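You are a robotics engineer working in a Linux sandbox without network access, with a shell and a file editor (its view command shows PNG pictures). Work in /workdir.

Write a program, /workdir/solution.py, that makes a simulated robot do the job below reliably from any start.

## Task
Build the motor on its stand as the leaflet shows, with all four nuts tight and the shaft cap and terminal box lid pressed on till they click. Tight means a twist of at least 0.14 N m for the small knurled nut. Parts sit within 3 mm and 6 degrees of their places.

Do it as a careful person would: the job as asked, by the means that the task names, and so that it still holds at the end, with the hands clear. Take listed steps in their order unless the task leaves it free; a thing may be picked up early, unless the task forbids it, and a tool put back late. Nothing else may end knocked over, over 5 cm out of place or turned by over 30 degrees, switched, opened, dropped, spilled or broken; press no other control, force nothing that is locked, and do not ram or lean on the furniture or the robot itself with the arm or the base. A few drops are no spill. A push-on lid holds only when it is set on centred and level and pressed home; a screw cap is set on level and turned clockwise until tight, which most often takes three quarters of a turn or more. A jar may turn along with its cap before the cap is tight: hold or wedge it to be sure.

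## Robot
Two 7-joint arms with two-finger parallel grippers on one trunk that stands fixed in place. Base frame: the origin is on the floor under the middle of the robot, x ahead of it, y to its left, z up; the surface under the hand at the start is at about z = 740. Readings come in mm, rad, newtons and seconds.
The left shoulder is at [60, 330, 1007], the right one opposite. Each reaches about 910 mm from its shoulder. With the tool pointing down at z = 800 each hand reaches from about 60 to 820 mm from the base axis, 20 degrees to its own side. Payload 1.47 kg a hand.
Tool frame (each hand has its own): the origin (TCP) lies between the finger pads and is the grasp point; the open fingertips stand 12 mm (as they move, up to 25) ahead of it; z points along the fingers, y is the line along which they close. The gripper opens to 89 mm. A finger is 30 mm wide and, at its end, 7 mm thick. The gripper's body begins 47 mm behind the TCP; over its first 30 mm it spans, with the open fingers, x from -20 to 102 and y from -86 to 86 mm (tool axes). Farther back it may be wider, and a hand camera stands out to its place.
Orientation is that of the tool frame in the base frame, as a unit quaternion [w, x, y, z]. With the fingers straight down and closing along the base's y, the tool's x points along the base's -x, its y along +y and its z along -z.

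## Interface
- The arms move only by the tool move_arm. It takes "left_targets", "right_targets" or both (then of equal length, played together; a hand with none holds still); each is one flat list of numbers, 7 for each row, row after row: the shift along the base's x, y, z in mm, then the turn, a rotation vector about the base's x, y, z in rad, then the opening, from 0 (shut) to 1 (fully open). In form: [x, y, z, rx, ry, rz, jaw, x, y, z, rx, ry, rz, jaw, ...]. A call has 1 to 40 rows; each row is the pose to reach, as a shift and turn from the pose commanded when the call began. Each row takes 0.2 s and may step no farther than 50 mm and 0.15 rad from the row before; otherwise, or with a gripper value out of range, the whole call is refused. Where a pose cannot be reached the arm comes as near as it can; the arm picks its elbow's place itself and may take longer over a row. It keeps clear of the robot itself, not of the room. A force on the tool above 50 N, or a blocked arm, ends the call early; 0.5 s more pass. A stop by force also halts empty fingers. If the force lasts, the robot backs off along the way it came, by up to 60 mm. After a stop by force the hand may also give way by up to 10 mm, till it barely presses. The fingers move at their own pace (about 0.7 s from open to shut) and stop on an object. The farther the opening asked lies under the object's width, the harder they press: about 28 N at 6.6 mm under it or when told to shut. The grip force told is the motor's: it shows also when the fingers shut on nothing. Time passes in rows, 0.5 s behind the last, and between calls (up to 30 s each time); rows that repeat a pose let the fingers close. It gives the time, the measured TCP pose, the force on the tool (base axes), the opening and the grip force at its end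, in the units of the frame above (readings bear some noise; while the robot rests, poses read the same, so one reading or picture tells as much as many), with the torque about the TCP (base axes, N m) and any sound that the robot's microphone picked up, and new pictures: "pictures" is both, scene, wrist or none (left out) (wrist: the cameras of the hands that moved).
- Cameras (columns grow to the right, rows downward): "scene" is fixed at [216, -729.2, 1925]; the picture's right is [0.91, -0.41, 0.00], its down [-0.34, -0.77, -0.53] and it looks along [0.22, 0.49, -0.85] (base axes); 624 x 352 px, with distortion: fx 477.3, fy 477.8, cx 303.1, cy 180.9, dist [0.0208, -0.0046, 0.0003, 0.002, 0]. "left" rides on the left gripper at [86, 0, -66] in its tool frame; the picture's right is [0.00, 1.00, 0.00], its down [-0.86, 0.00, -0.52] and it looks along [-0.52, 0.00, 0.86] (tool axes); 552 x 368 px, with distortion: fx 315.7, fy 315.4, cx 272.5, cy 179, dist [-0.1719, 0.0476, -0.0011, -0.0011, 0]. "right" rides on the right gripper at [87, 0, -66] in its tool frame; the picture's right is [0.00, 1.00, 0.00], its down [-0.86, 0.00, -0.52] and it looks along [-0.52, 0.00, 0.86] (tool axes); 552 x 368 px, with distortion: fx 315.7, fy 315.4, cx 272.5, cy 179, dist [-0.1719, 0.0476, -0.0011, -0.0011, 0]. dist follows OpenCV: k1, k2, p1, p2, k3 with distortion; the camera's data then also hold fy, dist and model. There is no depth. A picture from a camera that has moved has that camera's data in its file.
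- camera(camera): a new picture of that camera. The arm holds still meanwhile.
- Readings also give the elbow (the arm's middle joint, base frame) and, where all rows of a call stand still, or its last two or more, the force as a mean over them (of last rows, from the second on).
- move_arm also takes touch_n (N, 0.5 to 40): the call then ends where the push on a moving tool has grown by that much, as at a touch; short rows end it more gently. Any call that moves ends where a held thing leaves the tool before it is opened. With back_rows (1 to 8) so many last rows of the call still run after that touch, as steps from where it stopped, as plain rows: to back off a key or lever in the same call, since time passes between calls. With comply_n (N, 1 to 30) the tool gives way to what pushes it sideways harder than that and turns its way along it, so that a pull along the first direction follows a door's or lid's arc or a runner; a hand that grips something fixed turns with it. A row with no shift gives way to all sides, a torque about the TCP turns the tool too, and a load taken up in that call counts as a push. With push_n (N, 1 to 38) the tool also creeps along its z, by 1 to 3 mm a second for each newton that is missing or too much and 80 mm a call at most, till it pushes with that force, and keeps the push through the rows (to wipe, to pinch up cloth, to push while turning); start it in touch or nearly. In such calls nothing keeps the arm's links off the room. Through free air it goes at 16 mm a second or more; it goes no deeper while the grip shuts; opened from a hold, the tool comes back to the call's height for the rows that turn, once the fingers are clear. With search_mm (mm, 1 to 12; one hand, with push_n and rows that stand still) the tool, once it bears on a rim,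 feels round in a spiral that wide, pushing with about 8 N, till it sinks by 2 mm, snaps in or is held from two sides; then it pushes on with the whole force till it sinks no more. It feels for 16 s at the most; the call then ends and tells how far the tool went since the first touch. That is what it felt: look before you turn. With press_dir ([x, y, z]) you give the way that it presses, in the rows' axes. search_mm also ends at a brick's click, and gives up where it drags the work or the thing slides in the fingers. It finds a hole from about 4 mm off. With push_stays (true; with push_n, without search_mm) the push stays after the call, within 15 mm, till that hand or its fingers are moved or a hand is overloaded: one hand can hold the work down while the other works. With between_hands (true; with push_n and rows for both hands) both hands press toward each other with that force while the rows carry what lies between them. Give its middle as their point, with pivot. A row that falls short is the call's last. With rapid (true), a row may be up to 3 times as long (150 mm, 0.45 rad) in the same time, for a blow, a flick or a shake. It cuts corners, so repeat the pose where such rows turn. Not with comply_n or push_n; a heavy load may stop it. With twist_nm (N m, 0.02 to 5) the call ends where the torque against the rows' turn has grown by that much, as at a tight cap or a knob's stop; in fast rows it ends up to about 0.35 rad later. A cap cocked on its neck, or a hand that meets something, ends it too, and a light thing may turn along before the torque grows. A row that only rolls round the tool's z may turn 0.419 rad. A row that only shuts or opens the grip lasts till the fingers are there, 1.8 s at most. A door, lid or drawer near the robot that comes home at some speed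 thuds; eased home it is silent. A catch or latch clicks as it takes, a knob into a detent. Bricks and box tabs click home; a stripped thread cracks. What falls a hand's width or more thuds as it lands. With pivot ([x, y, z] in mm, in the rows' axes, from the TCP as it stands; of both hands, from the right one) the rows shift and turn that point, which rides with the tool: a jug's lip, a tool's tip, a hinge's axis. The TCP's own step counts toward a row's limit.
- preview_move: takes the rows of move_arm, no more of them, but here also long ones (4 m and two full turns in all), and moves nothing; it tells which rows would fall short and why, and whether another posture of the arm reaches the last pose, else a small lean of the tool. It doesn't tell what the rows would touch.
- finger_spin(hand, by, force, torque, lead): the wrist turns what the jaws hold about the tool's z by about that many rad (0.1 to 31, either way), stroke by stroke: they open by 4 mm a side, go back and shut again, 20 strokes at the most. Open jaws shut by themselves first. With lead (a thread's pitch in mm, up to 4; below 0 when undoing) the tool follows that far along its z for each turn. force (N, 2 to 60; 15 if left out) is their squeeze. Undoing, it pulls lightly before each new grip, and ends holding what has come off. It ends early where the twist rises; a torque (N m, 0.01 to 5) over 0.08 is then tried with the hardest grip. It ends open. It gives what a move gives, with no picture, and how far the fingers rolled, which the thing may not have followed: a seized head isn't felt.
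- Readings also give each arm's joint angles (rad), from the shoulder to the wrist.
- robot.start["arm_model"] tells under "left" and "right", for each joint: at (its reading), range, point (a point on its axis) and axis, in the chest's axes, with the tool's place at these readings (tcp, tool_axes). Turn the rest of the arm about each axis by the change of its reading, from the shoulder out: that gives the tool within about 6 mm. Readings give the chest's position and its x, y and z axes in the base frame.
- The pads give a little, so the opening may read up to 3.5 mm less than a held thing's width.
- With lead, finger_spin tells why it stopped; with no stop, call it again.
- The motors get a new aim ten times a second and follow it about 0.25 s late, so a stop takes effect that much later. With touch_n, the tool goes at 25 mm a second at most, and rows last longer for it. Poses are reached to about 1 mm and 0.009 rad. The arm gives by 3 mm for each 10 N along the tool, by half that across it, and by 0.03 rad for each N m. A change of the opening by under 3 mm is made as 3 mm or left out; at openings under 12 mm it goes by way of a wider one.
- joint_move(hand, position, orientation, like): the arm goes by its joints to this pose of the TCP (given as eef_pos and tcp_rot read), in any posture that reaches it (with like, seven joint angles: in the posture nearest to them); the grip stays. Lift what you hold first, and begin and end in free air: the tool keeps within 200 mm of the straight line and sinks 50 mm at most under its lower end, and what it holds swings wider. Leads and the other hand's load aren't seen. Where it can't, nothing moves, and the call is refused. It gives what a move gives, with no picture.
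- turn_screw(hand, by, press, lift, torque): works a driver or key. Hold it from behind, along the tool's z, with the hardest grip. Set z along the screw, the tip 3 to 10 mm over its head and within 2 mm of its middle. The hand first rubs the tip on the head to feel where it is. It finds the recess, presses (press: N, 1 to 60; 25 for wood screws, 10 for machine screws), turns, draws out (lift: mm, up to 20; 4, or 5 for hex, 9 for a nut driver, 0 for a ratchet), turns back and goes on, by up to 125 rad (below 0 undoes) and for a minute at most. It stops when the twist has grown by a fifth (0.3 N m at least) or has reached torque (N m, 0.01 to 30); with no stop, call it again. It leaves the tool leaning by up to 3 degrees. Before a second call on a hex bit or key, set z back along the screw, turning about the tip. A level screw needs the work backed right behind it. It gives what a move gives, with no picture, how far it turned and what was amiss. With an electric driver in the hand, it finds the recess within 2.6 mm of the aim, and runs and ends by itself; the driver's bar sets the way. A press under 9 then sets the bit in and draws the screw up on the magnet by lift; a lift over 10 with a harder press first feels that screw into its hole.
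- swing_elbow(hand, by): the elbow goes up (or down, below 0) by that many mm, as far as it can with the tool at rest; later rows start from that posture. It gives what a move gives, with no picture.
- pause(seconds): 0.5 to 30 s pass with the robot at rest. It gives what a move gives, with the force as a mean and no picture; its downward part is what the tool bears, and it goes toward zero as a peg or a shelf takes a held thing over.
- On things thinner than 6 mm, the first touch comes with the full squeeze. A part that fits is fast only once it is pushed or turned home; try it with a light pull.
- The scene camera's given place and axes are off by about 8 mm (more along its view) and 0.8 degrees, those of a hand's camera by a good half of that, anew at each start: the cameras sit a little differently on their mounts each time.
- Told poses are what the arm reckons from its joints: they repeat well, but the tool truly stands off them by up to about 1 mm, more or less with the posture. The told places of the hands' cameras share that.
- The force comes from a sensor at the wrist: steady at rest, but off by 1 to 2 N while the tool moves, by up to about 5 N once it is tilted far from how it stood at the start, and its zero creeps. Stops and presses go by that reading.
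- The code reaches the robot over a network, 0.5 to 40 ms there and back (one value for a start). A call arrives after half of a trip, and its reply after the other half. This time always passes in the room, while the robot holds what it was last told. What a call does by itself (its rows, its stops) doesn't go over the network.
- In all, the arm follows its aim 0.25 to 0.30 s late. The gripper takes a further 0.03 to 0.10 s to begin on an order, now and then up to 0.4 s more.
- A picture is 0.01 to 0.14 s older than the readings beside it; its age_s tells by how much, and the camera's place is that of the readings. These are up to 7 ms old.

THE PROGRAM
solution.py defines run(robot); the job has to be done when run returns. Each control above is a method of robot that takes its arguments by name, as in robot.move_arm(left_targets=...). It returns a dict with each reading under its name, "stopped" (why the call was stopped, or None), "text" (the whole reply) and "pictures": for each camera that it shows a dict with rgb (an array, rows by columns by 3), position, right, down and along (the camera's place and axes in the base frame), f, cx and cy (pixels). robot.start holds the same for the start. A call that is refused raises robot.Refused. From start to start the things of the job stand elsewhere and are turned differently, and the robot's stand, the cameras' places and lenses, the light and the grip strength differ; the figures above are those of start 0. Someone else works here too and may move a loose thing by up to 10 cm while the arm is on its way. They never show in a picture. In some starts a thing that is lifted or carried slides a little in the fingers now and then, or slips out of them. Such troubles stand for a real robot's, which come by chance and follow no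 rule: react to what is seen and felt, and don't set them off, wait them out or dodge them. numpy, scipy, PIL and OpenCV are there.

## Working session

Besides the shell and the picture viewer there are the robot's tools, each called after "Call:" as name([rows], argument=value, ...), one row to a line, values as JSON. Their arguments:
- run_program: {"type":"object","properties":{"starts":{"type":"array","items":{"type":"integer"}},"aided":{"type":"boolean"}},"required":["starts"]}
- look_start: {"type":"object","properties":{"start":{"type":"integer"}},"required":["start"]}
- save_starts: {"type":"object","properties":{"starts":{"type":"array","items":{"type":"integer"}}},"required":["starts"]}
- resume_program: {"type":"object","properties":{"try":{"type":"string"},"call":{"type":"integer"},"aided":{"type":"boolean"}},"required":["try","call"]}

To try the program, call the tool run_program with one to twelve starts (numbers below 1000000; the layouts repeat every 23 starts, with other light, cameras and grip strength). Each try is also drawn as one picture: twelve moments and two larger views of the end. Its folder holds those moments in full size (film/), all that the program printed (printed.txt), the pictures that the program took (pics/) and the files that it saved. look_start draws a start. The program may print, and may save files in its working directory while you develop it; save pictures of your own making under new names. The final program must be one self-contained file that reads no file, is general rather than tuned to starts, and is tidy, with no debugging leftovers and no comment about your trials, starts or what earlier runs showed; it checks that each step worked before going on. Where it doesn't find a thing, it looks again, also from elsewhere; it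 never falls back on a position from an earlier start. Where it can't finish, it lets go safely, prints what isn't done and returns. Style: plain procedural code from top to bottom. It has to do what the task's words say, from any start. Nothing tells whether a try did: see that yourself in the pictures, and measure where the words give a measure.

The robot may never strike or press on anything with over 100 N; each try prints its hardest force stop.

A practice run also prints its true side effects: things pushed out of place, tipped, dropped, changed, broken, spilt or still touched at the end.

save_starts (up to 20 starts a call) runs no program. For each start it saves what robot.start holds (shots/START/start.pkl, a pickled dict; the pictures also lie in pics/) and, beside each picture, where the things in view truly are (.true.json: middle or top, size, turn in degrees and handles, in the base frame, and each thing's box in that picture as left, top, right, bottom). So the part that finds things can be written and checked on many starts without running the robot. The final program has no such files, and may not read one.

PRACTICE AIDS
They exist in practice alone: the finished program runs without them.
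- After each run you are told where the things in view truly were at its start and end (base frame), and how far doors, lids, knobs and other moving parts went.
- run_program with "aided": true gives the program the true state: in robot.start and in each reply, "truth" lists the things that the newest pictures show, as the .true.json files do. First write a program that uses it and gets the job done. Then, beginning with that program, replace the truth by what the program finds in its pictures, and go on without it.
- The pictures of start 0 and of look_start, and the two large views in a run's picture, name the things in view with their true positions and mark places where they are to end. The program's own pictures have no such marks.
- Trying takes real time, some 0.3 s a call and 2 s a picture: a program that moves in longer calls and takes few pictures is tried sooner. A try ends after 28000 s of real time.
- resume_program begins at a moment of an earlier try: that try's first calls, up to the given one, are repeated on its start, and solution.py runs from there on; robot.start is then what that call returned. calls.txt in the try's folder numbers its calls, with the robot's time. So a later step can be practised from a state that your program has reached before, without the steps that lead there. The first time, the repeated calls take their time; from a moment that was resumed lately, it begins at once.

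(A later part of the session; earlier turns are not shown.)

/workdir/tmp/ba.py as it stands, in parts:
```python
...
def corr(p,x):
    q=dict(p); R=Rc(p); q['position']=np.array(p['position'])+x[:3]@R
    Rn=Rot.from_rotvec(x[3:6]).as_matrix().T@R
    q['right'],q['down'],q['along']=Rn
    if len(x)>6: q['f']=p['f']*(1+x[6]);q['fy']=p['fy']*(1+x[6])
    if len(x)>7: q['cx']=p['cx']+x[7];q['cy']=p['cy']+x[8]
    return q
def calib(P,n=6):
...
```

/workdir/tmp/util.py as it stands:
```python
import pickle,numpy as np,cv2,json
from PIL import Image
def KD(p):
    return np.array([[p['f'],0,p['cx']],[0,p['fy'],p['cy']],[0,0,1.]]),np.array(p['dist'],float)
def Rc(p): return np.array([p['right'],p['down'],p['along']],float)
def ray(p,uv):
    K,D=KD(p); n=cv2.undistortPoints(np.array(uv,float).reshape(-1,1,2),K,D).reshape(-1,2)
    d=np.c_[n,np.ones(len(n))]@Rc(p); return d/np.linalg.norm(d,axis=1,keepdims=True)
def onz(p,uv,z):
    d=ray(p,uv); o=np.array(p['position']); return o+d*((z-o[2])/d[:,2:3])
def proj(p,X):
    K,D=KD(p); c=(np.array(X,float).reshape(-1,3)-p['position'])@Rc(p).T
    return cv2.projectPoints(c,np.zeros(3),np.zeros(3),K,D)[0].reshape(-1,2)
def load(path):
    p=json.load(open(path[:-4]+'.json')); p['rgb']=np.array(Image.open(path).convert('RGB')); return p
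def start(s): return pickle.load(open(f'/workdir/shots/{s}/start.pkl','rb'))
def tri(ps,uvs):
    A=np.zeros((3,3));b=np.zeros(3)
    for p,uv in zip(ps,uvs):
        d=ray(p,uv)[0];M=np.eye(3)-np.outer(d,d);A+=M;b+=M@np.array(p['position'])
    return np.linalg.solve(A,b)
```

View /workdir/tmp/a.png

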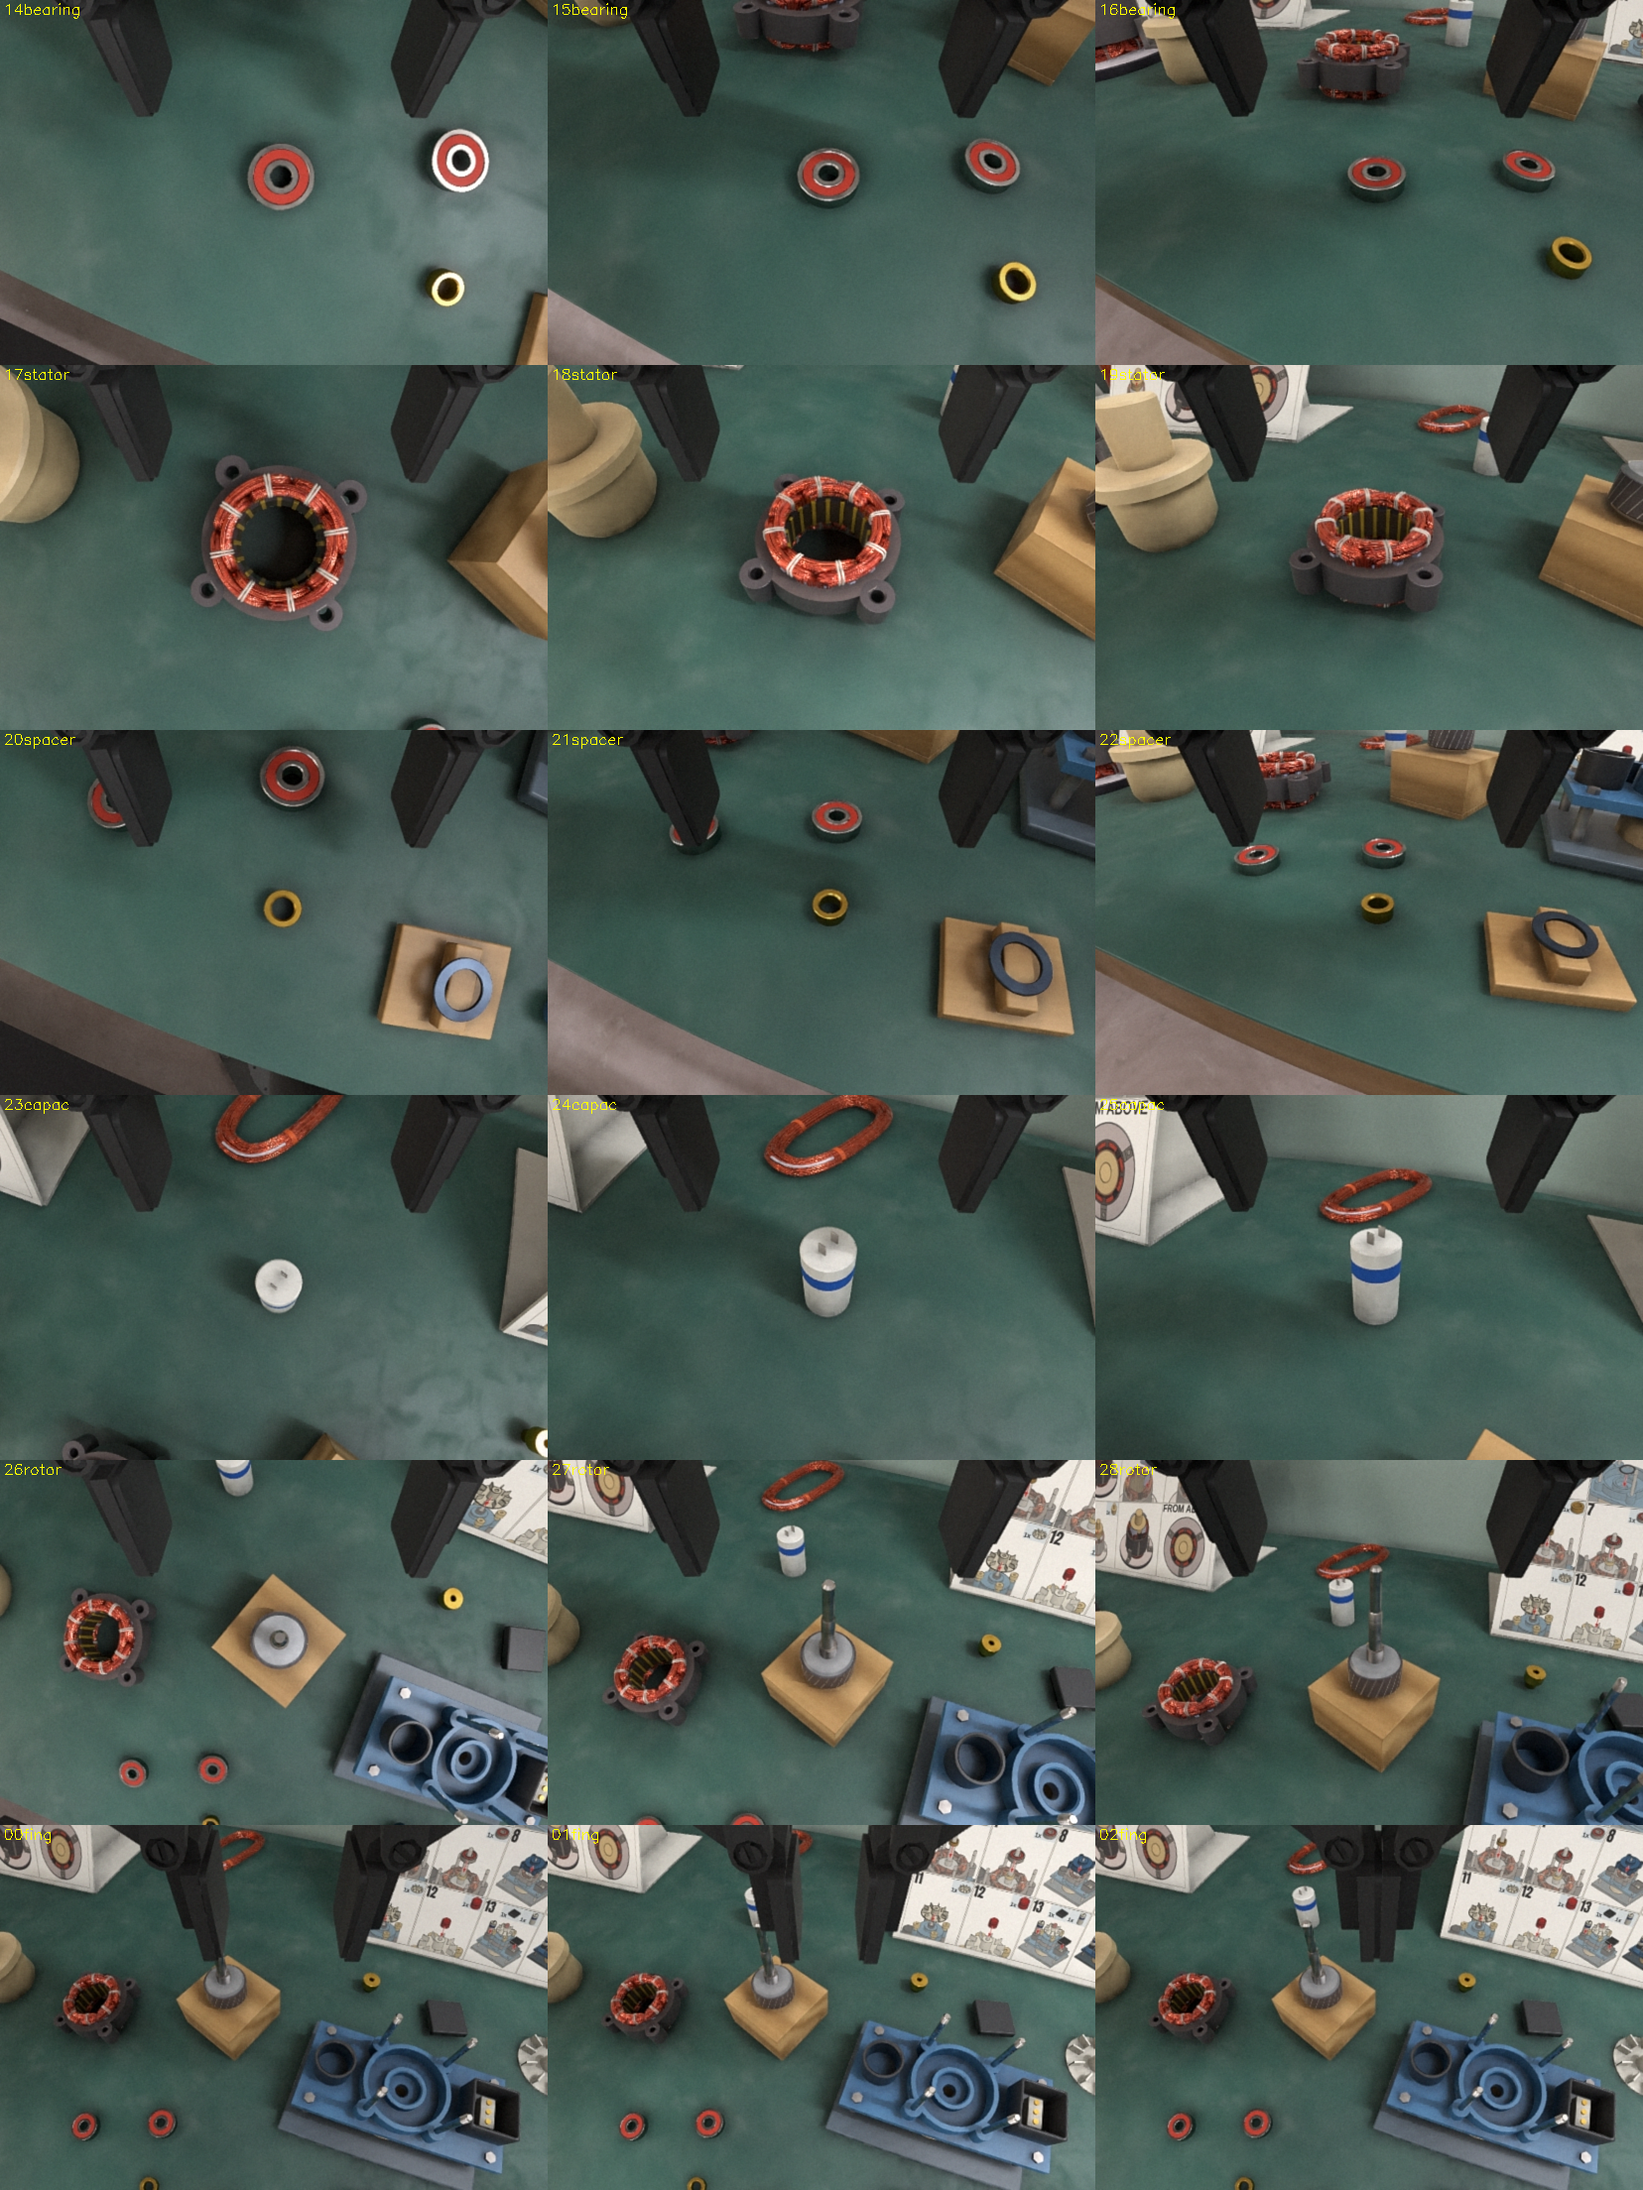

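```bash
cd /workdir/tmp; cat > t1.py <<'E'
from ba import *
L=pickle.load(open('../runs/005_start10/log.pkl','rb'))
x=np.array([.98,6.69,.69,-.0011,.006,-.0035])
P=[corr(L[i]['pic'],x) for i in (1,2,3)]
off=[(828,0),(0,552),(828,552)]
pts=dict(s1=[(1357,191),(497,711),(1368,771)],s2=[(1134,189),(341,709),(1247,685)],s3=[(1131,411),(318,846),(1124,768)],s4=[(1356,417),(513,847),(1242,879)],
hole=[(1245,296),(417,859),(1246,858)],seat=[(1245,297),(417,848),(1245,846)],ring=[(1245,297),(416,847),(1245,845)],
p1=[(1477,402),(643,950),(1347,1091)],p2=[(1033,398),(211,945),(1065,799)],p3=[(1034,190),(246,782),(1194,713)],b=[None,(220,1000),(1055,846)],cup=[(1067,296),(265,832),(1150,755)],
b1=[(1394,241),(537,789),(1378,878)],b2=[(1505,243),(630,790),(1464,954)],b3=[(1504,359),(651,876),(1395,1033)],b4=[(1393,360),(541,876),(1305,950)],
hex=[(1452,382),(615,926),(1337,1048)],term=[(1439,300),(586,844),(1379,959)])
a=np.radians(-91);R=np.array([[np.cos(a),-np.sin(a),0],[np.sin(a),np.cos(a),0],[0,0,1]])
for k,v in pts.items():
    ps=[];uv=[]
    for p,o,q in zip(P,off,v):
        if q: ps.append(p);uv.append((551.5-(q[0]-o[0]+.5)/1.5,367.5-(q[1]-o[1]+.5)/1.5))
    print(k,((tri(ps,uv)-[479,-13,740])@R).round(1))
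L=pickle.load(open('../runs/006_start10/log.pkl','rb'))
P=[l['pic'] for l in L[3:]]
calib(P,6);calib(P,9)
E
python3 t1.py
```

```text
s1 [ 29.7  32.4 115.2]
s2 [-34.3  31.6 116. ]
s3 [-34.4 -32.5 115.5]
s4 [ 30.3 -32.6 117.5]
hole [-2.2 -0.1 46.8]
seat [-2.3 -0.4 58.5]
ring [-2.5 -0.3 59.2]
p1 [101.7 -45.5  49. ]
p2 [-95.8 -47.4  48.1]
p3 [-98.5  46.5  45.7]
b [-102.6  -64.9    9.1]
cup [-71.9  -1.   68.6]
b1 [53.6 22.5 75.2]
b2 [99.1 22.8 74.8]
b3 [ 98.  -22.2  76.7]
b4 [ 52.7 -22.1  74.6]
hex [ 87.8 -35.9  53.1]
term [76.1 -0.1 64.5]
86 1743 0.24799130418663984 [ 1.6677e+00 -2.7982e+00 -4.4944e+00  7.2000e-03 -6.0000e-04 -2.4000e-03]
86 1743 0.24763766305171167 [ 1.7021e+00 -2.6512e+00 -5.0563e+00  3.9000e-03 -3.0000e-04 -2.9000e-03
  2.2000e-03  9.3100e-02  1.2497e+00]
```

```bash
cd /workdir/tmp; cat > edge.py <<'E'
import numpy as np, cv2, pickle
from scipy.spatial.transform import Rotation as Rot
from scipy.optimize import least_squares
def rv2R(v): return cv2.Rodrigues(np.asarray(v,float))[0]
def Rz(a): c,s=np.cos(a),np.sin(a); return np.array([[c,-s,0],[s,c,0],[0,0,1.]])
def mkview(p,cal=np.zeros(6)):
    R=np.array([p['right'],p['down'],p['along']],float).T
    u,_,vt=np.linalg.svd(R);R=u@vt
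    v=dict(R0=R,p0=np.array(p['position'],float),k=np.array([p['f'],p['fy'],p['cx'],p['cy']]),dist=np.array(p['dist']),rgb=p['rgb'],img=cv2.GaussianBlur(p['rgb'].astype(np.float32),(0,0),0.6))
    return setcal(v,cal)
def setcal(v,cal):
    v=dict(v); v['p']=v['p0']+v['R0']@cal[:3]; v['R']=v['R0']@rv2R(cal[3:6]); return v
def project(v,X):
    c=(X-v['p'])@v['R']; x=c[...,0]/c[...,2]; y=c[...,1]/c[...,2]; r=x*x+y*y
    k1,k2,p1,p2,k3=v['dist']; g=1+r*(k1+r*(k2+r*k3))
    return np.stack([v['k'][0]*(x*g+2*p1*x*y+p2*(r+2*x*x))+v['k'][2],v['k'][1]*(y*g+p1*(r+2*y*y)+2*p2*x*y)+v['k'][3]],-1)
def tube(ri,ro,z0,z1,x=0,y=0,edges='tbisl'): return ('t',x,y,ri,ro,z0,z1,edges)
def box(x0,x1,y0,y1,z0,z1,edges='tbs'): return ('b',x0,x1,y0,y1,z0,z1,edges)
def outline(model,eye,counts=None,step=1.5):
    P=[];T=[];ID=[];C=[]
    def cnt(L):
        n=counts[len(C)] if counts else max(2,int(L/step)); C.append(n); return n
    def circ(x,y,r,z):
        n=cnt(2*np.pi*r);a=(np.arange(n)+.5)*2*np.pi/n
        P.append(np.c_[x+r*np.cos(a),y+r*np.sin(a),np.full(n,z)]);T.append(np.c_[-np.sin(a),np.cos(a),0*a]);ID.append(np.full(n,k))
    def line(a,b):
        a=np.array(a,float);b=np.array(b,float);L=np.linalg.norm(b-a);n=cnt(L);m=min(2,L/3)/L;t=np.linspace(m,1-m,n)[:,None]
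        P.append(a+(b-a)*t);T.append(np.tile((b-a)/L,(n,1)));ID.append(np.full(n,k))
    for k,s in enumerate(model):
        e=s[-1]
        if s[0]=='t':
            _,x,y,ri,ro,z0,z1,_=s
            if 't' in e: circ(x,y,ro,z1)
            if 'b' in e: circ(x,y,ro,z0)
            if 'i' in e and ri>0: circ(x,y,ri,z1)
            if 'l' in e and ri>0: circ(x,y,ri,z0)
            if 's' in e:
                d=np.hypot(eye[0]-x,eye[1]-y);a=np.arctan2(eye[1]-y,eye[0]-x);b=np.arccos(min(1,ro/max(d,1e-6)))
                for t in (a-b,a+b): q=(x+ro*np.cos(t),y+ro*np.sin(t)); line((*q,z0),(*q,z1))
        else:
            _,x0,x1,y0,y1,z0,z1,_=s;c=[(x0,y0),(x1,y0),(x1,y1),(x0,y1)]
            for i in range(4):
                if 't' in e: line((*c[i],z1),(*c[i-1],z1))
                if 'b' in e: line((*c[i],z0),(*c[i-1],z0))
                if 's' in e: line((*c[i],z0),(*c[i],z1))
    return np.vstack(P),np.vstack(T),np.concatenate(ID),C
def hidden(model,P,eye,m=0.15):
    D=eye-P;D=np.where(abs(D)<1e-9,1e-9,D);H=np.zeros(len(P),bool)
    for s in model:
        if s[0]=='t':
            _,x,y,ri,ro,z0,z1,_=s
            a=(z0-0.01+0*m-P[:,2])/D[:,2];b=(z1-m-P[:,2])/D[:,2];lo=np.maximum(np.minimum(a,b),0);hi=np.minimum(np.maximum(a,b),1)
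            q=P[:,:2]-(x,y);d=D[:,:2];t=np.clip(-(q*d).sum(1)/(d*d).sum(1),lo,np.maximum(hi,lo))
            r=lambda t:np.linalg.norm(q+d*t[:,None],axis=1)
            H|=(hi>lo)&(r(t)<ro-m)&((np.maximum(r(lo),r(hi))>ri+m)|(ri==0))
        else:
            a=(np.array(s[1:7:2])+m-P)/D;b=(np.array(s[2:7:2])-m-P)/D
            H|=np.maximum(np.minimum(a,b).max(1),0)<np.minimum(np.maximum(a,b).min(1),1)
    return H
def search(v,X,T,reach):
    u=project(v,X);t=project(v,X+0.1*T)-u;L=np.linalg.norm(t,axis=1,keepdims=True);t/=L+1e-9;n=np.c_[t[:,1],-t[:,0]]
    s=np.arange(-reach-1,reach+1.01,0.5)
    g=(u[:,None]+n[:,None]*s[None,:,None]).astype(np.float32)
    prof=sum(cv2.remap(v['img'],g+(t[:,None]*o).astype(np.float32),None,cv2.INTER_CUBIC,borderMode=cv2.BORDER_REPLICATE) for o in(-.8,.8))/2
    G=np.linalg.norm(prof[:,2:]-prof[:,:-2],axis=2);s=s[1:-1]
    pk=(G[:,1:-1]>=G[:,:-2])&(G[:,1:-1]>G[:,2:])
    sc=np.sqrt(G[:,1:-1])*pk*np.exp(-0.5*(s[1:-1]/reach)**2*2);i=sc.argmax(1)+1;k=np.arange(len(u))
    a,b,c=G[k,i-1],G[k,i],G[k,i+1];d=s[i]+0.25*(a-c)/np.minimum(a-2*b+c,-1e-6)
    h,w=v['img'].shape[:2]
    ok=(sc.max(1)>0)&(u[:,0]>3)&(u[:,0]<w-4)&(u[:,1]>3)&(u[:,1]<h-4)&(((X-v['p'])@v['R'][:,2])>20)&(np.linalg.norm(((X-v['p'])@v['R'])[:,:2],axis=1)<1.5*((X-v['p'])@v['R'][:,2]))
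    return u+n*d[:,None],n,np.where(ok,np.clip((b-3)/12,0,1),0)
def fingers(gap):
    tip=12+13*(1-(gap/88.8)**2)
    return [box(-19,19,gap/2-3,gap/2+16,-70,tip+4),box(-19,19,-gap/2-16,-gap/2+3,-70,tip+4)]
TC=np.array([[0,1,0],[-.856,0,-.517],[-.517,0,.856]])
def tool_of(v): R=v['R0']@TC; return v['p0']-R@[86.4,0,-66.3],R
def visible(v,model,pos,R,gap=88.8,counts=None):
    eye=(v['p']-pos)@R;P,T,ID,C=outline(model,eye,counts);ok=~hidden(model,P,eye)
    tp,tR=tool_of(v);X=P@R.T+pos
    if gap is not None: ok&=~hidden(fingers(gap),(X-tp)@tR,(v['p']-tp)@tR)
    return X,T@R.T,ok,C,ID
def draw(v,X,sc=3,crop=True,col=(0,255,255),pad=15):
    u=project(v,X);im=cv2.resize(v['rgb'][:,:,::-1],None,fx=sc,fy=sc,interpolation=cv2.INTER_CUBIC)
    for q in u:
        if abs(q).max()<2000: cv2.circle(im,tuple(int(t) for t in ((q+.5)*sc-.5)*16),10,col,-1,cv2.LINE_AA,4)
    if crop:
        a=np.maximum(u.min(0)-pad,0).astype(int)*sc;b=(u.max(0)+pad).astype(int)*sc;im=im[a[1]:b[1],a[0]:b[0]]
    return im[::-1,::-1]
def tile(ims,cols,out):
    h=max(i.shape[0] for i in ims);w=max(i.shape[1] for i in ims)
    ims=[cv2.copyMakeBorder(np.ascontiguousarray(i),0,h-i.shape[0],0,w-i.shape[1],0) for i in ims]
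    while len(ims)%cols: ims.append(np.zeros_like(ims[0]))
    cv2.imwrite(out,np.vstack([np.hstack(ims[i:i+cols]) for i in range(0,len(ims),cols)]))
def solve(views,build,x0,scale,reaches=(5,4,3,2,2,1.5),gaps=None,prior=None):
    """build(x)->(views,model,pos,R)"""
    x=np.array(x0,float);scale=np.array(scale,float)
    for reach in reaches:
        V,model,pos,R=build(x);obs=[]
        for i,v in enumerate(V):
            X,T,ok,C,_=visible(v,model,pos,R,88.8 if gaps is None else gaps[i]);m,n,w=search(v,X[ok],T[ok],reach);obs.append((ok,C,m,n,w))
        def res(x):
            V,model,pos,R=build(x);out=[]
            for v,(ok,C,m,n,w) in zip(V,obs):
                P=outline(model,(v['p']-pos)@R,C)[0][ok];out.append(((project(v,P@R.T+pos)-m)*n).sum(1))
            return np.concatenate(out)
        w=np.concatenate([o[4] for o in obs]);r=res(x)
        J=np.stack([(res(x+np.eye(len(x))[i]*scale[i]*1e-3)-r)*1e3 for i in range(len(x))],1);d=np.zeros(len(x))
        for it in range(10):
            W=w/(1+((r+J@d)/(reach/4))**2)
            d=-np.linalg.solve(J.T@(J*W[:,None])+np.eye(len(x))*2,J.T@(W*r)+2*(x-x0)/scale)
        x=x+d*scale
    rr=res(x);print('med',np.median(abs(rr[w>0.5])).round(3),(w>0.5).sum())
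    return x
E
cat > t2.py <<'E'
from edge import *
L=pickle.load(open('../runs/006_start10/log.pkl','rb'))
V=[mkview(l['pic']) for l in L[4:14]]
D=dict(bx0=-100,bx1=100,by=65,bz=10,px0=-94,px1=104,py=46.5,pz0=40,pz=48,so=19.5,si=15.5,sz=58.5,ro=41,ri=36,rz=59,h=4.8,fz=48,sd=32.3,lr=8,cx=-69.5,co=18.5,ci=15.7,cz=69,tx=78.5,tw=22.7,ti=20.5,tz=75.5,sr=3,st=115)
def stand(d):
    m=[box(d['bx0'],d['bx1'],-d['by'],d['by'],0,d['bz']),box(d['px0'],d['px1'],-d['py'],d['py'],d['pz0'],d['pz']),tube(d['si'],d['so'],d['pz'],d['sz'],edges='tis'),tube(d['ri'],d['ro'],d['pz'],d['rz'],edges='tis'),
       tube(d['h'],d['h']+1,d['fz']-1,d['fz']+0.0,edges='i'),tube(d['ci'],d['co'],d['pz'],d['cz'],d['cx'],edges='tisb'),box(d['tx']-d['tw'],d['tx']+d['tw'],-d['tw'],d['tw'],d['pz'],d['tz']),box(d['tx']-d['ti'],d['tx']+d['ti'],-d['ti'],d['ti'],d['tz']-.1,d['tz'],edges='t')]
    for a in(-1,1):
        for b in(-1,1): m+=[tube(0,d['lr'],d['pz'],d['rz'],a*d['sd'],b*d['sd'],'ts'),tube(0,d['sr'],d['rz'],d['st'],a*d['sd'],b*d['sd'],'s')]
    return m
K=list(D)
def b0(x): return [setcal(v,x[:6]) for v in V],stand(D),x[6:9],Rz(x[9])
x=solve(V,b0,[1.67,-2.8,-4.5,.0072,-.0006,-.0024,479,-10.7,740,np.radians(-91)],[3,3,3,.01,.01,.01,3,3,3,.02],(6,5,4,3,2))
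print(x.round(4))
def b1(x): return [setcal(v,x[:6]) for v in V],stand(dict(zip(K,x[10:]))),x[6:9],Rz(x[9])
x=solve(V,b1,np.r_[x,list(D.values())],[3,3,3,.01,.01,.01,3,3,1,.02]+[1]*len(K),(4,3,3,2,2,1.5))
print(x[:10].round(4),{k:round(float(a),2) for k,a in zip(K,x[10:])})
W,m,p,R=b1(x);ims=[]
for i in(1,5):
    X,T,ok,_,_=visible(W[i],m,p,R);ims.append(draw(W[i],X[ok]))
tile(ims,2,'a.png')
pickle.dump(x,open('x6.pkl','wb'))
E
time python3 t2.py
```

```text
med 0.583 18073
[ 2.238300e+00 -3.447700e+00 -6.089500e+00  3.400000e-03 -2.400000e-03
 -3.000000e-04  4.801787e+02 -1.119900e+01  7.406001e+02 -1.587100e+00]
med 0.301 19031
[ 2.189100e+00 -2.779400e+00 -5.839100e+00  6.200000e-03 -2.300000e-03
 -7.000000e-04  4.802168e+02 -1.132220e+01  7.421570e+02 -1.586400e+00] {'bx0': -100.44, 'bx1': 99.72, 'by': 64.89, 'bz': 8.89, 'px0': -94.42, 'px1': 104.54, 'py': 46.16, 'pz0': 38.36, 'pz': 46.07, 'so': 20.0, 'si': 15.13, 'sz': 55.89, 'ro': 41.14, 'ri': 36.59, 'rz': 62.19, 'h': 6.32, 'fz': 46.26, 'sd': 32.2, 'lr': 8.0, 'cx': -69.35, 'co': 18.41, 'ci': 15.24, 'cz': 69.55, 'tx': 78.38, 'tw': 22.41, 'ti': 20.53, 'tz': 74.18, 'sr': 2.72, 'st': 115.0}
real	0m8.918s
user	0m9.093s
sys	0m0.165s
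```

View /workdir/tmp/a.png

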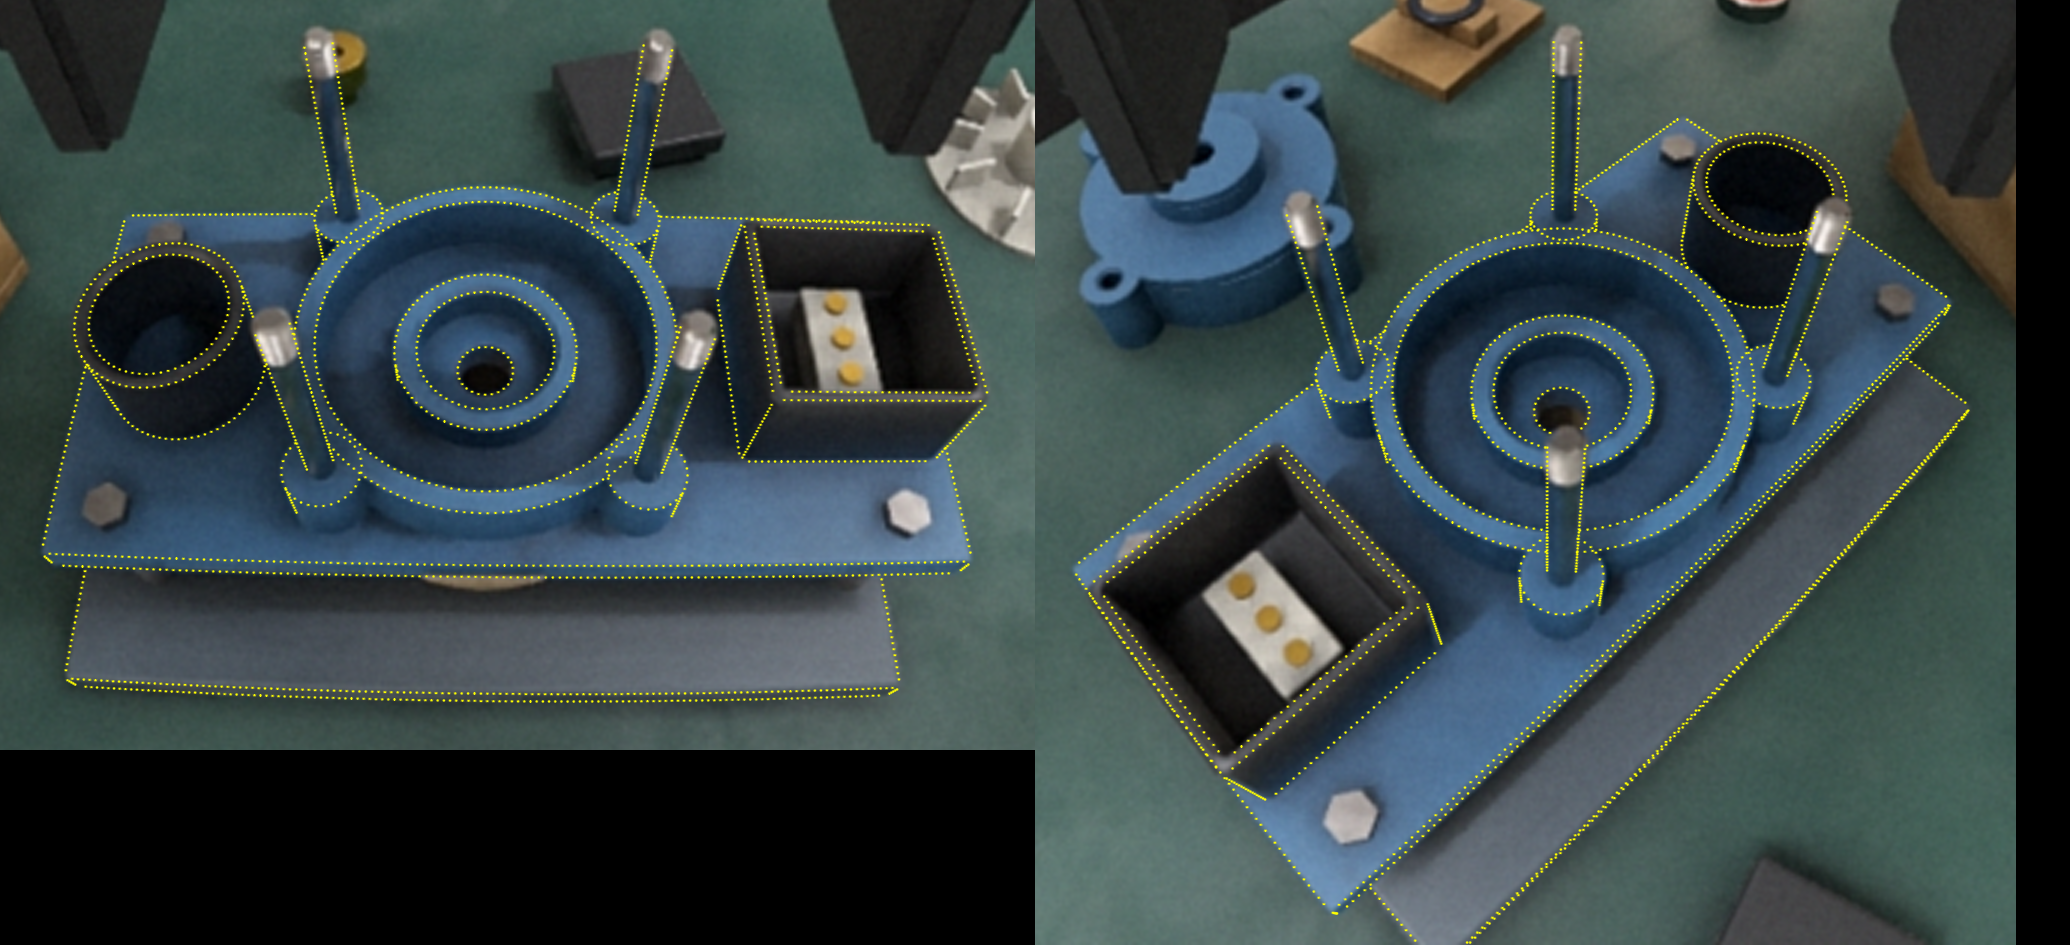

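```bash
cd /workdir/tmp; cat > t3.py <<'E'
from edge import *
import sys
L=pickle.load(open('../runs/006_start10/log.pkl','rb'))[4:14]
L2=pickle.load(open('../runs/005_start10/log.pkl','rb'));L2=[L2[i] for i in (0,1,2,3,4,7,8,9,10)]
V=[mkview(l['pic']) for l in L+L2]
D=dict(bx=100,by=65,bz=11,px0=-94.4,px1=104.5,py=46.1,pz0=40,pz=48,so=20,si=15.2,sz=58,ro=41.1,ri=36.6,rz=64.3,h=6,fz=45,sd=32.2,lr=8,cx=-69.35,co=18.4,ci=15.3,cz=71.7,tx=78.4,tw=22.4,ti=20.5,tz=76.3,sr=2.7,wx=6,wy=14,wz=62)
def stand(d):
    m=[box(-d['bx'],d['bx'],-d['by'],d['by'],0,d['bz'],'t'),box(d['px0'],d['px1'],-d['py'],d['py'],d['pz0'],d['pz'],'tb'),tube(d['si'],d['so'],d['pz'],d['sz'],edges='ti'),tube(d['ri'],d['ro'],d['pz'],d['rz'],edges='ti'),
       tube(d['ci'],d['co'],d['pz'],d['cz'],d['cx'],edges='tisb'),box(d['tx']-d['tw'],d['tx']+d['tw'],-d['tw'],d['tw'],d['pz'],d['tz']),box(d['tx']-d['ti'],d['tx']+d['ti'],-d['ti'],d['ti'],d['tz']-.1,d['tz'],edges='t')]
    for a in(-1,1):
        for b in(-1,1): m+=[tube(0,d['lr'],d['pz'],d['rz'],a*d['sd'],b*d['sd'],'t'),tube(0,d['sr'],d['rz'],115,a*d['sd'],b*d['sd'],'s')]
    return m
K=list(D);n=len(V)
x=np.r_[2.19,-2.78,-5.84,.0062,-.0023,-.0007,.98,6.69,.69,-.0011,.006,-.0035,480.2,-11.3,740,-1.5864,list(D.values()),np.zeros(8)]
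sc=np.r_[[3,3,3,.01,.01,.01]*2,3,3,.01,.02,[1]*len(K),[1,1,1,.003]*2]
def views(x,pv):
    W=[]
    for i,v in enumerate(V):
        h=int(i>=10);w=setcal(v,x[6*h:6*h+6]);e=x[16+len(K)+4*h:][:4]
        w['k']=w['k']+[e[0],e[0],e[1],e[2]];w['dist']=w['dist']+[e[3],0,0,0,0]
        w['p']=w['p']+pv[i][:3];w['R']=rv2R(pv[i][3:])@w['R'];W.append(w)
    return W
pv=np.zeros((n,6));x0=x.copy()
# joint Gauss-Newton with per-view blocks
for reach in (5,4,3,2,2,1.5,1.5):
    W=views(x,pv);m=stand(dict(zip(K,x[16:])));obs=[]
    for v in W:
        X,T,ok,C,_=visible(v,m,x[12:15],Rz(x[15]));obs.append((ok,C)+search(v,X[ok],T[ok],reach))
    def res(x,pv):
        m=stand(dict(zip(K,x[16:])));R=Rz(x[15]);pos=x[12:15]
        return [((project(v,outline(m,(v['p']-pos)@R,o[1])[0][o[0]]@R.T+pos)-o[2])*o[3]).sum(1) for v,o in zip(views(x,pv),obs)]
    rl=res(x,pv);r=np.concatenate(rl);w=np.concatenate([o[4] for o in obs]);J=np.zeros((len(r),len(x)+6*n))
    for i in range(len(x)): J[:,i]=(np.concatenate(res(x+np.eye(len(x))[i]*sc[i]*1e-3,pv))-r)*1e3
    ps=np.array([.3,.3,.3,.001,.001,.001]);idx=np.cumsum([0]+[len(a) for a in rl])
    for k in range(6):
        d=(np.concatenate(res(x,pv+np.eye(6)[k]*ps*1e-3))-r)*1e3
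        for i in range(n): J[idx[i]:idx[i+1],len(x)+6*i+k]=d[idx[i]:idx[i+1]]
    cur=np.r_[(x-x0)/sc,(pv/ps).ravel()];d=np.zeros(J.shape[1]);lam=np.r_[np.full(len(x),.3),np.full(6*n,2)]
    for it in range(10):
        Wt=w/(1+((r+J@d)/(reach/4))**2);d=-np.linalg.solve(J.T@(J*Wt[:,None])+np.diag(lam),J.T@(Wt*r)+lam*cur)
    x=x+d[:len(x)]*sc;pv=pv+d[len(x):].reshape(n,6)*ps
print(np.median(abs((r+J@d)[w>.5])))
np.set_printoptions(suppress=True,linewidth=150)
print(x[:16].round(4),{k:round(float(a),2) for k,a in zip(K,x[16:])},x[16+len(K):].round(3))
print(np.c_[pv[:,:3].round(2),np.degrees(pv[:,3:]).round(2)])
pickle.dump((x,pv),open('x7.pkl','wb'))
E
time python3 t3.py
```

```text
0.2391965795200378
[  2.2818  -2.8335  -6.3887   0.013   -0.0051   0.0012   1.3365   7.6289  -0.4372   0.0019  -0.0021   0.0024 479.9547 -11.2046 740.0001  -1.5884] {'bx': 101.64, 'by': 65.72, 'bz': 10.72, 'px0': -95.46, 'px1': 105.68, 'py': 46.67, 'pz0': 40.56, 'pz': 48.21, 'so': 20.21, 'si': 15.28, 'sz': 58.21, 'ro': 41.52, 'ri': 36.9, 'rz': 64.52, 'h': 6.0, 'fz': 45.0, 'sd': 32.43, 'lr': 8.13, 'cx': -70.02, 'co': 18.55, 'ci': 15.4, 'cz': 71.85, 'tx': 79.16, 'tw': 22.57, 'ti': 20.68, 'tz': 76.69, 'sr': 2.74, 'wx': 6.0, 'wy': 14.0, 'wz': 62.0} [-2.13  -0.806 -2.213 -0.005 -1.916 -0.858 -1.187 -0.002]
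[[-0.32  0.1  -0.02  0.02  0.   -0.03]
 [-0.18  0.11  0.09 -0.01  0.04 -0.01]
 [-0.01  0.23 -0.16 -0.04  0.01  0.02]
 [-0.12  0.03 -0.13 -0.01 -0.   -0.01]
 [-0.21  0.21 -0.13  0.02 -0.    0.03]
 [-0.29  0.05 -0.01  0.01  0.03  0.02]
 [-0.22  0.09 -0.01 -0.02 -0.02 -0.  ]
 [-0.21  0.21  0.11  0.01  0.01 -0.01]
 [-0.19 -0.06  0.02 -0.03  0.   -0.01]
 [-0.35  0.31  0.28  0.   -0.01 -0.03]
 [ 0.04  0.08  0.13  0.01 -0.01 -0.01]
 [ 0.27 -0.16 -0.44 -0.01 -0.03  0.  ]
 [ 0.27  0.25 -0.27 -0.01  0.03  0.04]
 [ 0.16 -0.43 -0.37 -0.08 -0.01 -0.01]
 [ 0.36 -0.64 -0.14 -0.08 -0.03 -0.05]
 [ 0.16 -0.43  0.06 -0.02 -0.05 -0.07]
 [ 0.15 -0.03  0.39 -0.03 -0.05  0.01]
 [ 0.36  0.1   0.38 -0.02 -0.05  0.03]
 [ 0.31 -0.01  0.2  -0.02 -0.05  0.01]]
real	0m16.827s
user	0m19.596s
sys	0m0.718s
```

```bash
cd /workdir/tmp; sed -i 's/\[1,1,1,.003\]\*2/[1e-3,1e-3,1e-3,3e-6]*2/' t3.py; python3 t3.py | head -2; cat > t4.py <<'E'
from edge import *
np.set_printoptions(suppress=True,linewidth=150)
L=pickle.load(open('../runs/006_start10/log.pkl','rb'))
L2=pickle.load(open('../runs/005_start10/log.pkl','rb'))
x,_=pickle.load(open('x7.pkl','rb'))
def VL(*I): return [mkview(L[i]['pic'],x[:6]) for i in I]
def V2(*I): return [mkview(L2[i]['pic'],x[6:12] if L2[i]['h']=='right' else x[:6]) for i in I]
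ims=[]
def meas(name,V,f,D,pos,yaw=0,show=(1,),sc=4):
    K=list(D)
    b=lambda y:(V,f(**D),np.r_[y[:2],740],Rz(y[2]))
    y=solve(V,b,[pos[0]+.7,pos[1],np.radians(yaw)],[2,2,.05],(5,4,3))
    b=lambda y:(V,f(**dict(zip(K,y[3:]))),np.r_[y[:2],740],Rz(y[2]))
    y=solve(V,b,np.r_[y,list(D.values())],[2,2,.05]+[1]*len(K),(4,3,3,2,2,1.5))
    print(name,y[:2].round(1),np.degrees(y[2]).round(1),{k:round(float(a),2) for k,a in zip(K,y[3:])})
    W,m,p,R=b(y)
    for i in show:
        X,T,ok,_,_=visible(W[i],m,p,R);im=draw(W[i],X[ok],sc,pad=6);ims.append(im)
S4=[(1,1),(1,-1),(-1,1),(-1,-1)]
meas('bearing',VL(14,15,16),lambda ro,ri,a,b,h:[tube(ri,ro,0,h),tube(a,b,h-.01,h,edges='ti')],dict(ro=15,ri=5,a=8,b=12.5,h=9),(341,280),sc=6)
meas('spacer',VL(20,21,22),lambda ro,ri,h:[tube(ri,ro,0,h)],dict(ro=8.5,ri=5.3,h=8),(318,186),sc=8)
meas('washer',VL(20,21,22)+V2(23,24,12),lambda ro,ri,h,a,b,c,d,e,g:[tube(ri,ro,h-1.5,h,edges='ti'),box(-a,a,-b,b,0,c,'t'),box(-d,d,-e,e,c,g,'t')],dict(ro=14.3,ri=10,h=20,a=30,b=24,c=8,d=8,e=20,g=18),(311,98),-81,show=(4,),sc=3)
meas('capac',VL(24,25),lambda ro,h,a,b:[tube(0,ro,0,h),tube(0,ro,a,b,edges='tb')],dict(ro=15,h=55,a=36,b=46),(661,280),sc=4)
meas('seal',V2(13,14,17,18),lambda ro,ri,h:[tube(ri,ro,0,h)],dict(ro=10.5,ri=5,h=8),(414,-262),show=(2,),sc=6)
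meas('nut',V2(13,14,17,18),lambda ro,ri,h,a,rc:[tube(ri,ro,a,h),tube(ri,rc,0,a,edges='bs')],dict(ro=10.2,ri=3,h=21,a=9,rc=6),(442,-316),show=(2,),sc=6)
meas('cap',V2(19,20),lambda ro,h:[tube(0,ro,0,h)],dict(ro=9,h=15),(559,-420),show=(0,),sc=8)
meas('lid',V2(1,2,21,22),lambda w,h,a,wi:[box(-w,w,-w,w,a,h),box(-wi,wi,-wi,wi,0,a,'bs')],dict(w=23,h=16,a=6,wi=20),(602,-62),-75,show=(2,),sc=4)
tile(ims,4,'a.png');ims.clear()
meas('stator',VL(17,18,19),lambda ro,z0,z1,sd,lr,hr,co,ci:[tube(22.5,ro,z0,z1,edges='tbs'),tube(ci,co,z1,40,edges='ti')]+[tube(hr,lr,z0,z1,a*sd,b*sd,'tbis') for a,b in S4],dict(ro=41,z0=12,z1=32,sd=32.2,lr=8.5,hr=3.6,co=34,ci=23),(468,342),-82,show=(0,1),sc=3)
meas('shield',V2(9,10,11,12),lambda ro,z1,sd,lr,hr,br,bz,ri,lz:[tube(0,ro,0,z1),tube(ri,br,z1,bz)]+[tube(hr,lr,0,lz,a*sd,b*sd,'tbis') for a,b in S4],dict(ro=41,z1=25,sd=32.2,lr=8,hr=3.6,br=19,bz=35,ri=6,lz=25),(331,-19),-28,show=(3,),sc=3)
meas('fan',V2(15,16,22,7),lambda ro,z1,hr,ri,h:[tube(0,ro,0,z1),tube(ri,hr,z1,h)],dict(ro=38,z1=2,hr=11,ri=4.5,h=24),(587,-203),0,show=(0,),sc=3)
meas('rotor',VL(26,27,28),lambda ro,z1,w,bz,sr,cr,cz:[box(-w,w,-w,w,0,bz),tube(0,ro,50,z1),tube(0,cr,z1,cz,edges='s'),tube(0,sr,cz,155,edges='st')],dict(ro=21.5,z1=75,w=40,bz=50,sr=5,cr=7,cz=85),(521,184),-110,show=(1,2),sc=3)
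tile(ims,3,'b.png')
E
python3 t4.py | grep -v ^med
```

```text
0.23834125214892793
[  2.4647  -2.5803  -7.7442   0.0069  -0.0035   0.0017   1.3384   7.8084  -1.6482  -0.0009   0.0007   0.0032 479.9574 -11.2175 740.0002  -1.589 ] {'bx': 101.29, 'by': 65.56, 'bz': 10.77, 'px0': -95.27, 'px1': 105.44, 'py': 46.59, 'pz0': 40.56, 'pz': 48.19, 'so': 20.19, 'si': 15.27, 'sz': 58.24, 'ro': 41.48, 'ri': 36.87, 'rz': 64.55, 'h': 6.0, 'fz': 45.0, 'sd': 32.43, 'lr': 8.11, 'cx': -69.94, 'co': 18.51, 'ci': 15.39, 'cz': 71.83, 'tx': 79.05, 'tw': 22.52, 'ti': 20.62, 'tz': 76.69, 'sr': 2.73, 'wx': 6.0, 'wy': 14.0, 'wz': 62.0} [-0. -0. -0. -0. -0. -0. -0. -0.]
bearing [343.  280.3] -0.0 {'ro': 15.3, 'ri': 4.98, 'a': 7.9, 'b': 12.54, 'h': 8.75}
spacer [319.9 185.6] -0.0 {'ro': 8.51, 'ri': 5.69, 'h': 8.07}
washer [312.6  96.9] -81.8 {'ro': 14.98, 'ri': 9.42, 'h': 20.49, 'a': 31.49, 'b': 24.47, 'c': 8.04, 'd': 7.38, 'e': 20.38, 'g': 18.3}
capac [663.2 280.3] -0.0 {'ro': 15.37, 'h': 55.66, 'a': 36.33, 'b': 46.16}
seal [ 414.2 -261.6] 0.0 {'ro': 10.52, 'ri': 5.0, 'h': 9.18}
nut [ 442.9 -316.8] 0.0 {'ro': 10.44, 'ri': 3.02, 'h': 22.42, 'a': 11.12, 'rc': 5.22}
cap [ 559.9 -420.2] -0.0 {'ro': 9.1, 'h': 14.77}
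lid [604.5 -61.5] -75.6 {'w': 22.92, 'h': 15.93, 'a': 6.82, 'wi': 19.5}
stator [469.9 342.5] -81.8 {'ro': 41.79, 'z0': 12.67, 'z1': 32.69, 'sd': 32.67, 'lr': 9.18, 'hr': 3.65, 'co': 35.03, 'ci': 24.15}
shield [329.9 -17.8] -28.7 {'ro': 40.95, 'z1': 27.42, 'sd': 32.01, 'lr': 9.02, 'hr': 3.39, 'br': 19.33, 'bz': 38.05, 'ri': 5.52, 'lz': 26.79}
fan [ 587.4 -203.4] -0.0 {'ro': 38.69, 'z1': 2.29, 'hr': 11.14, 'ri': 4.04, 'h': 25.64}
rotor [522.4 184.3] -109.9 {'ro': 21.64, 'z1': 76.33, 'w': 40.56, 'bz': 49.82, 'sr': 4.24, 'cr': 6.9, 'cz': 85.0}
```

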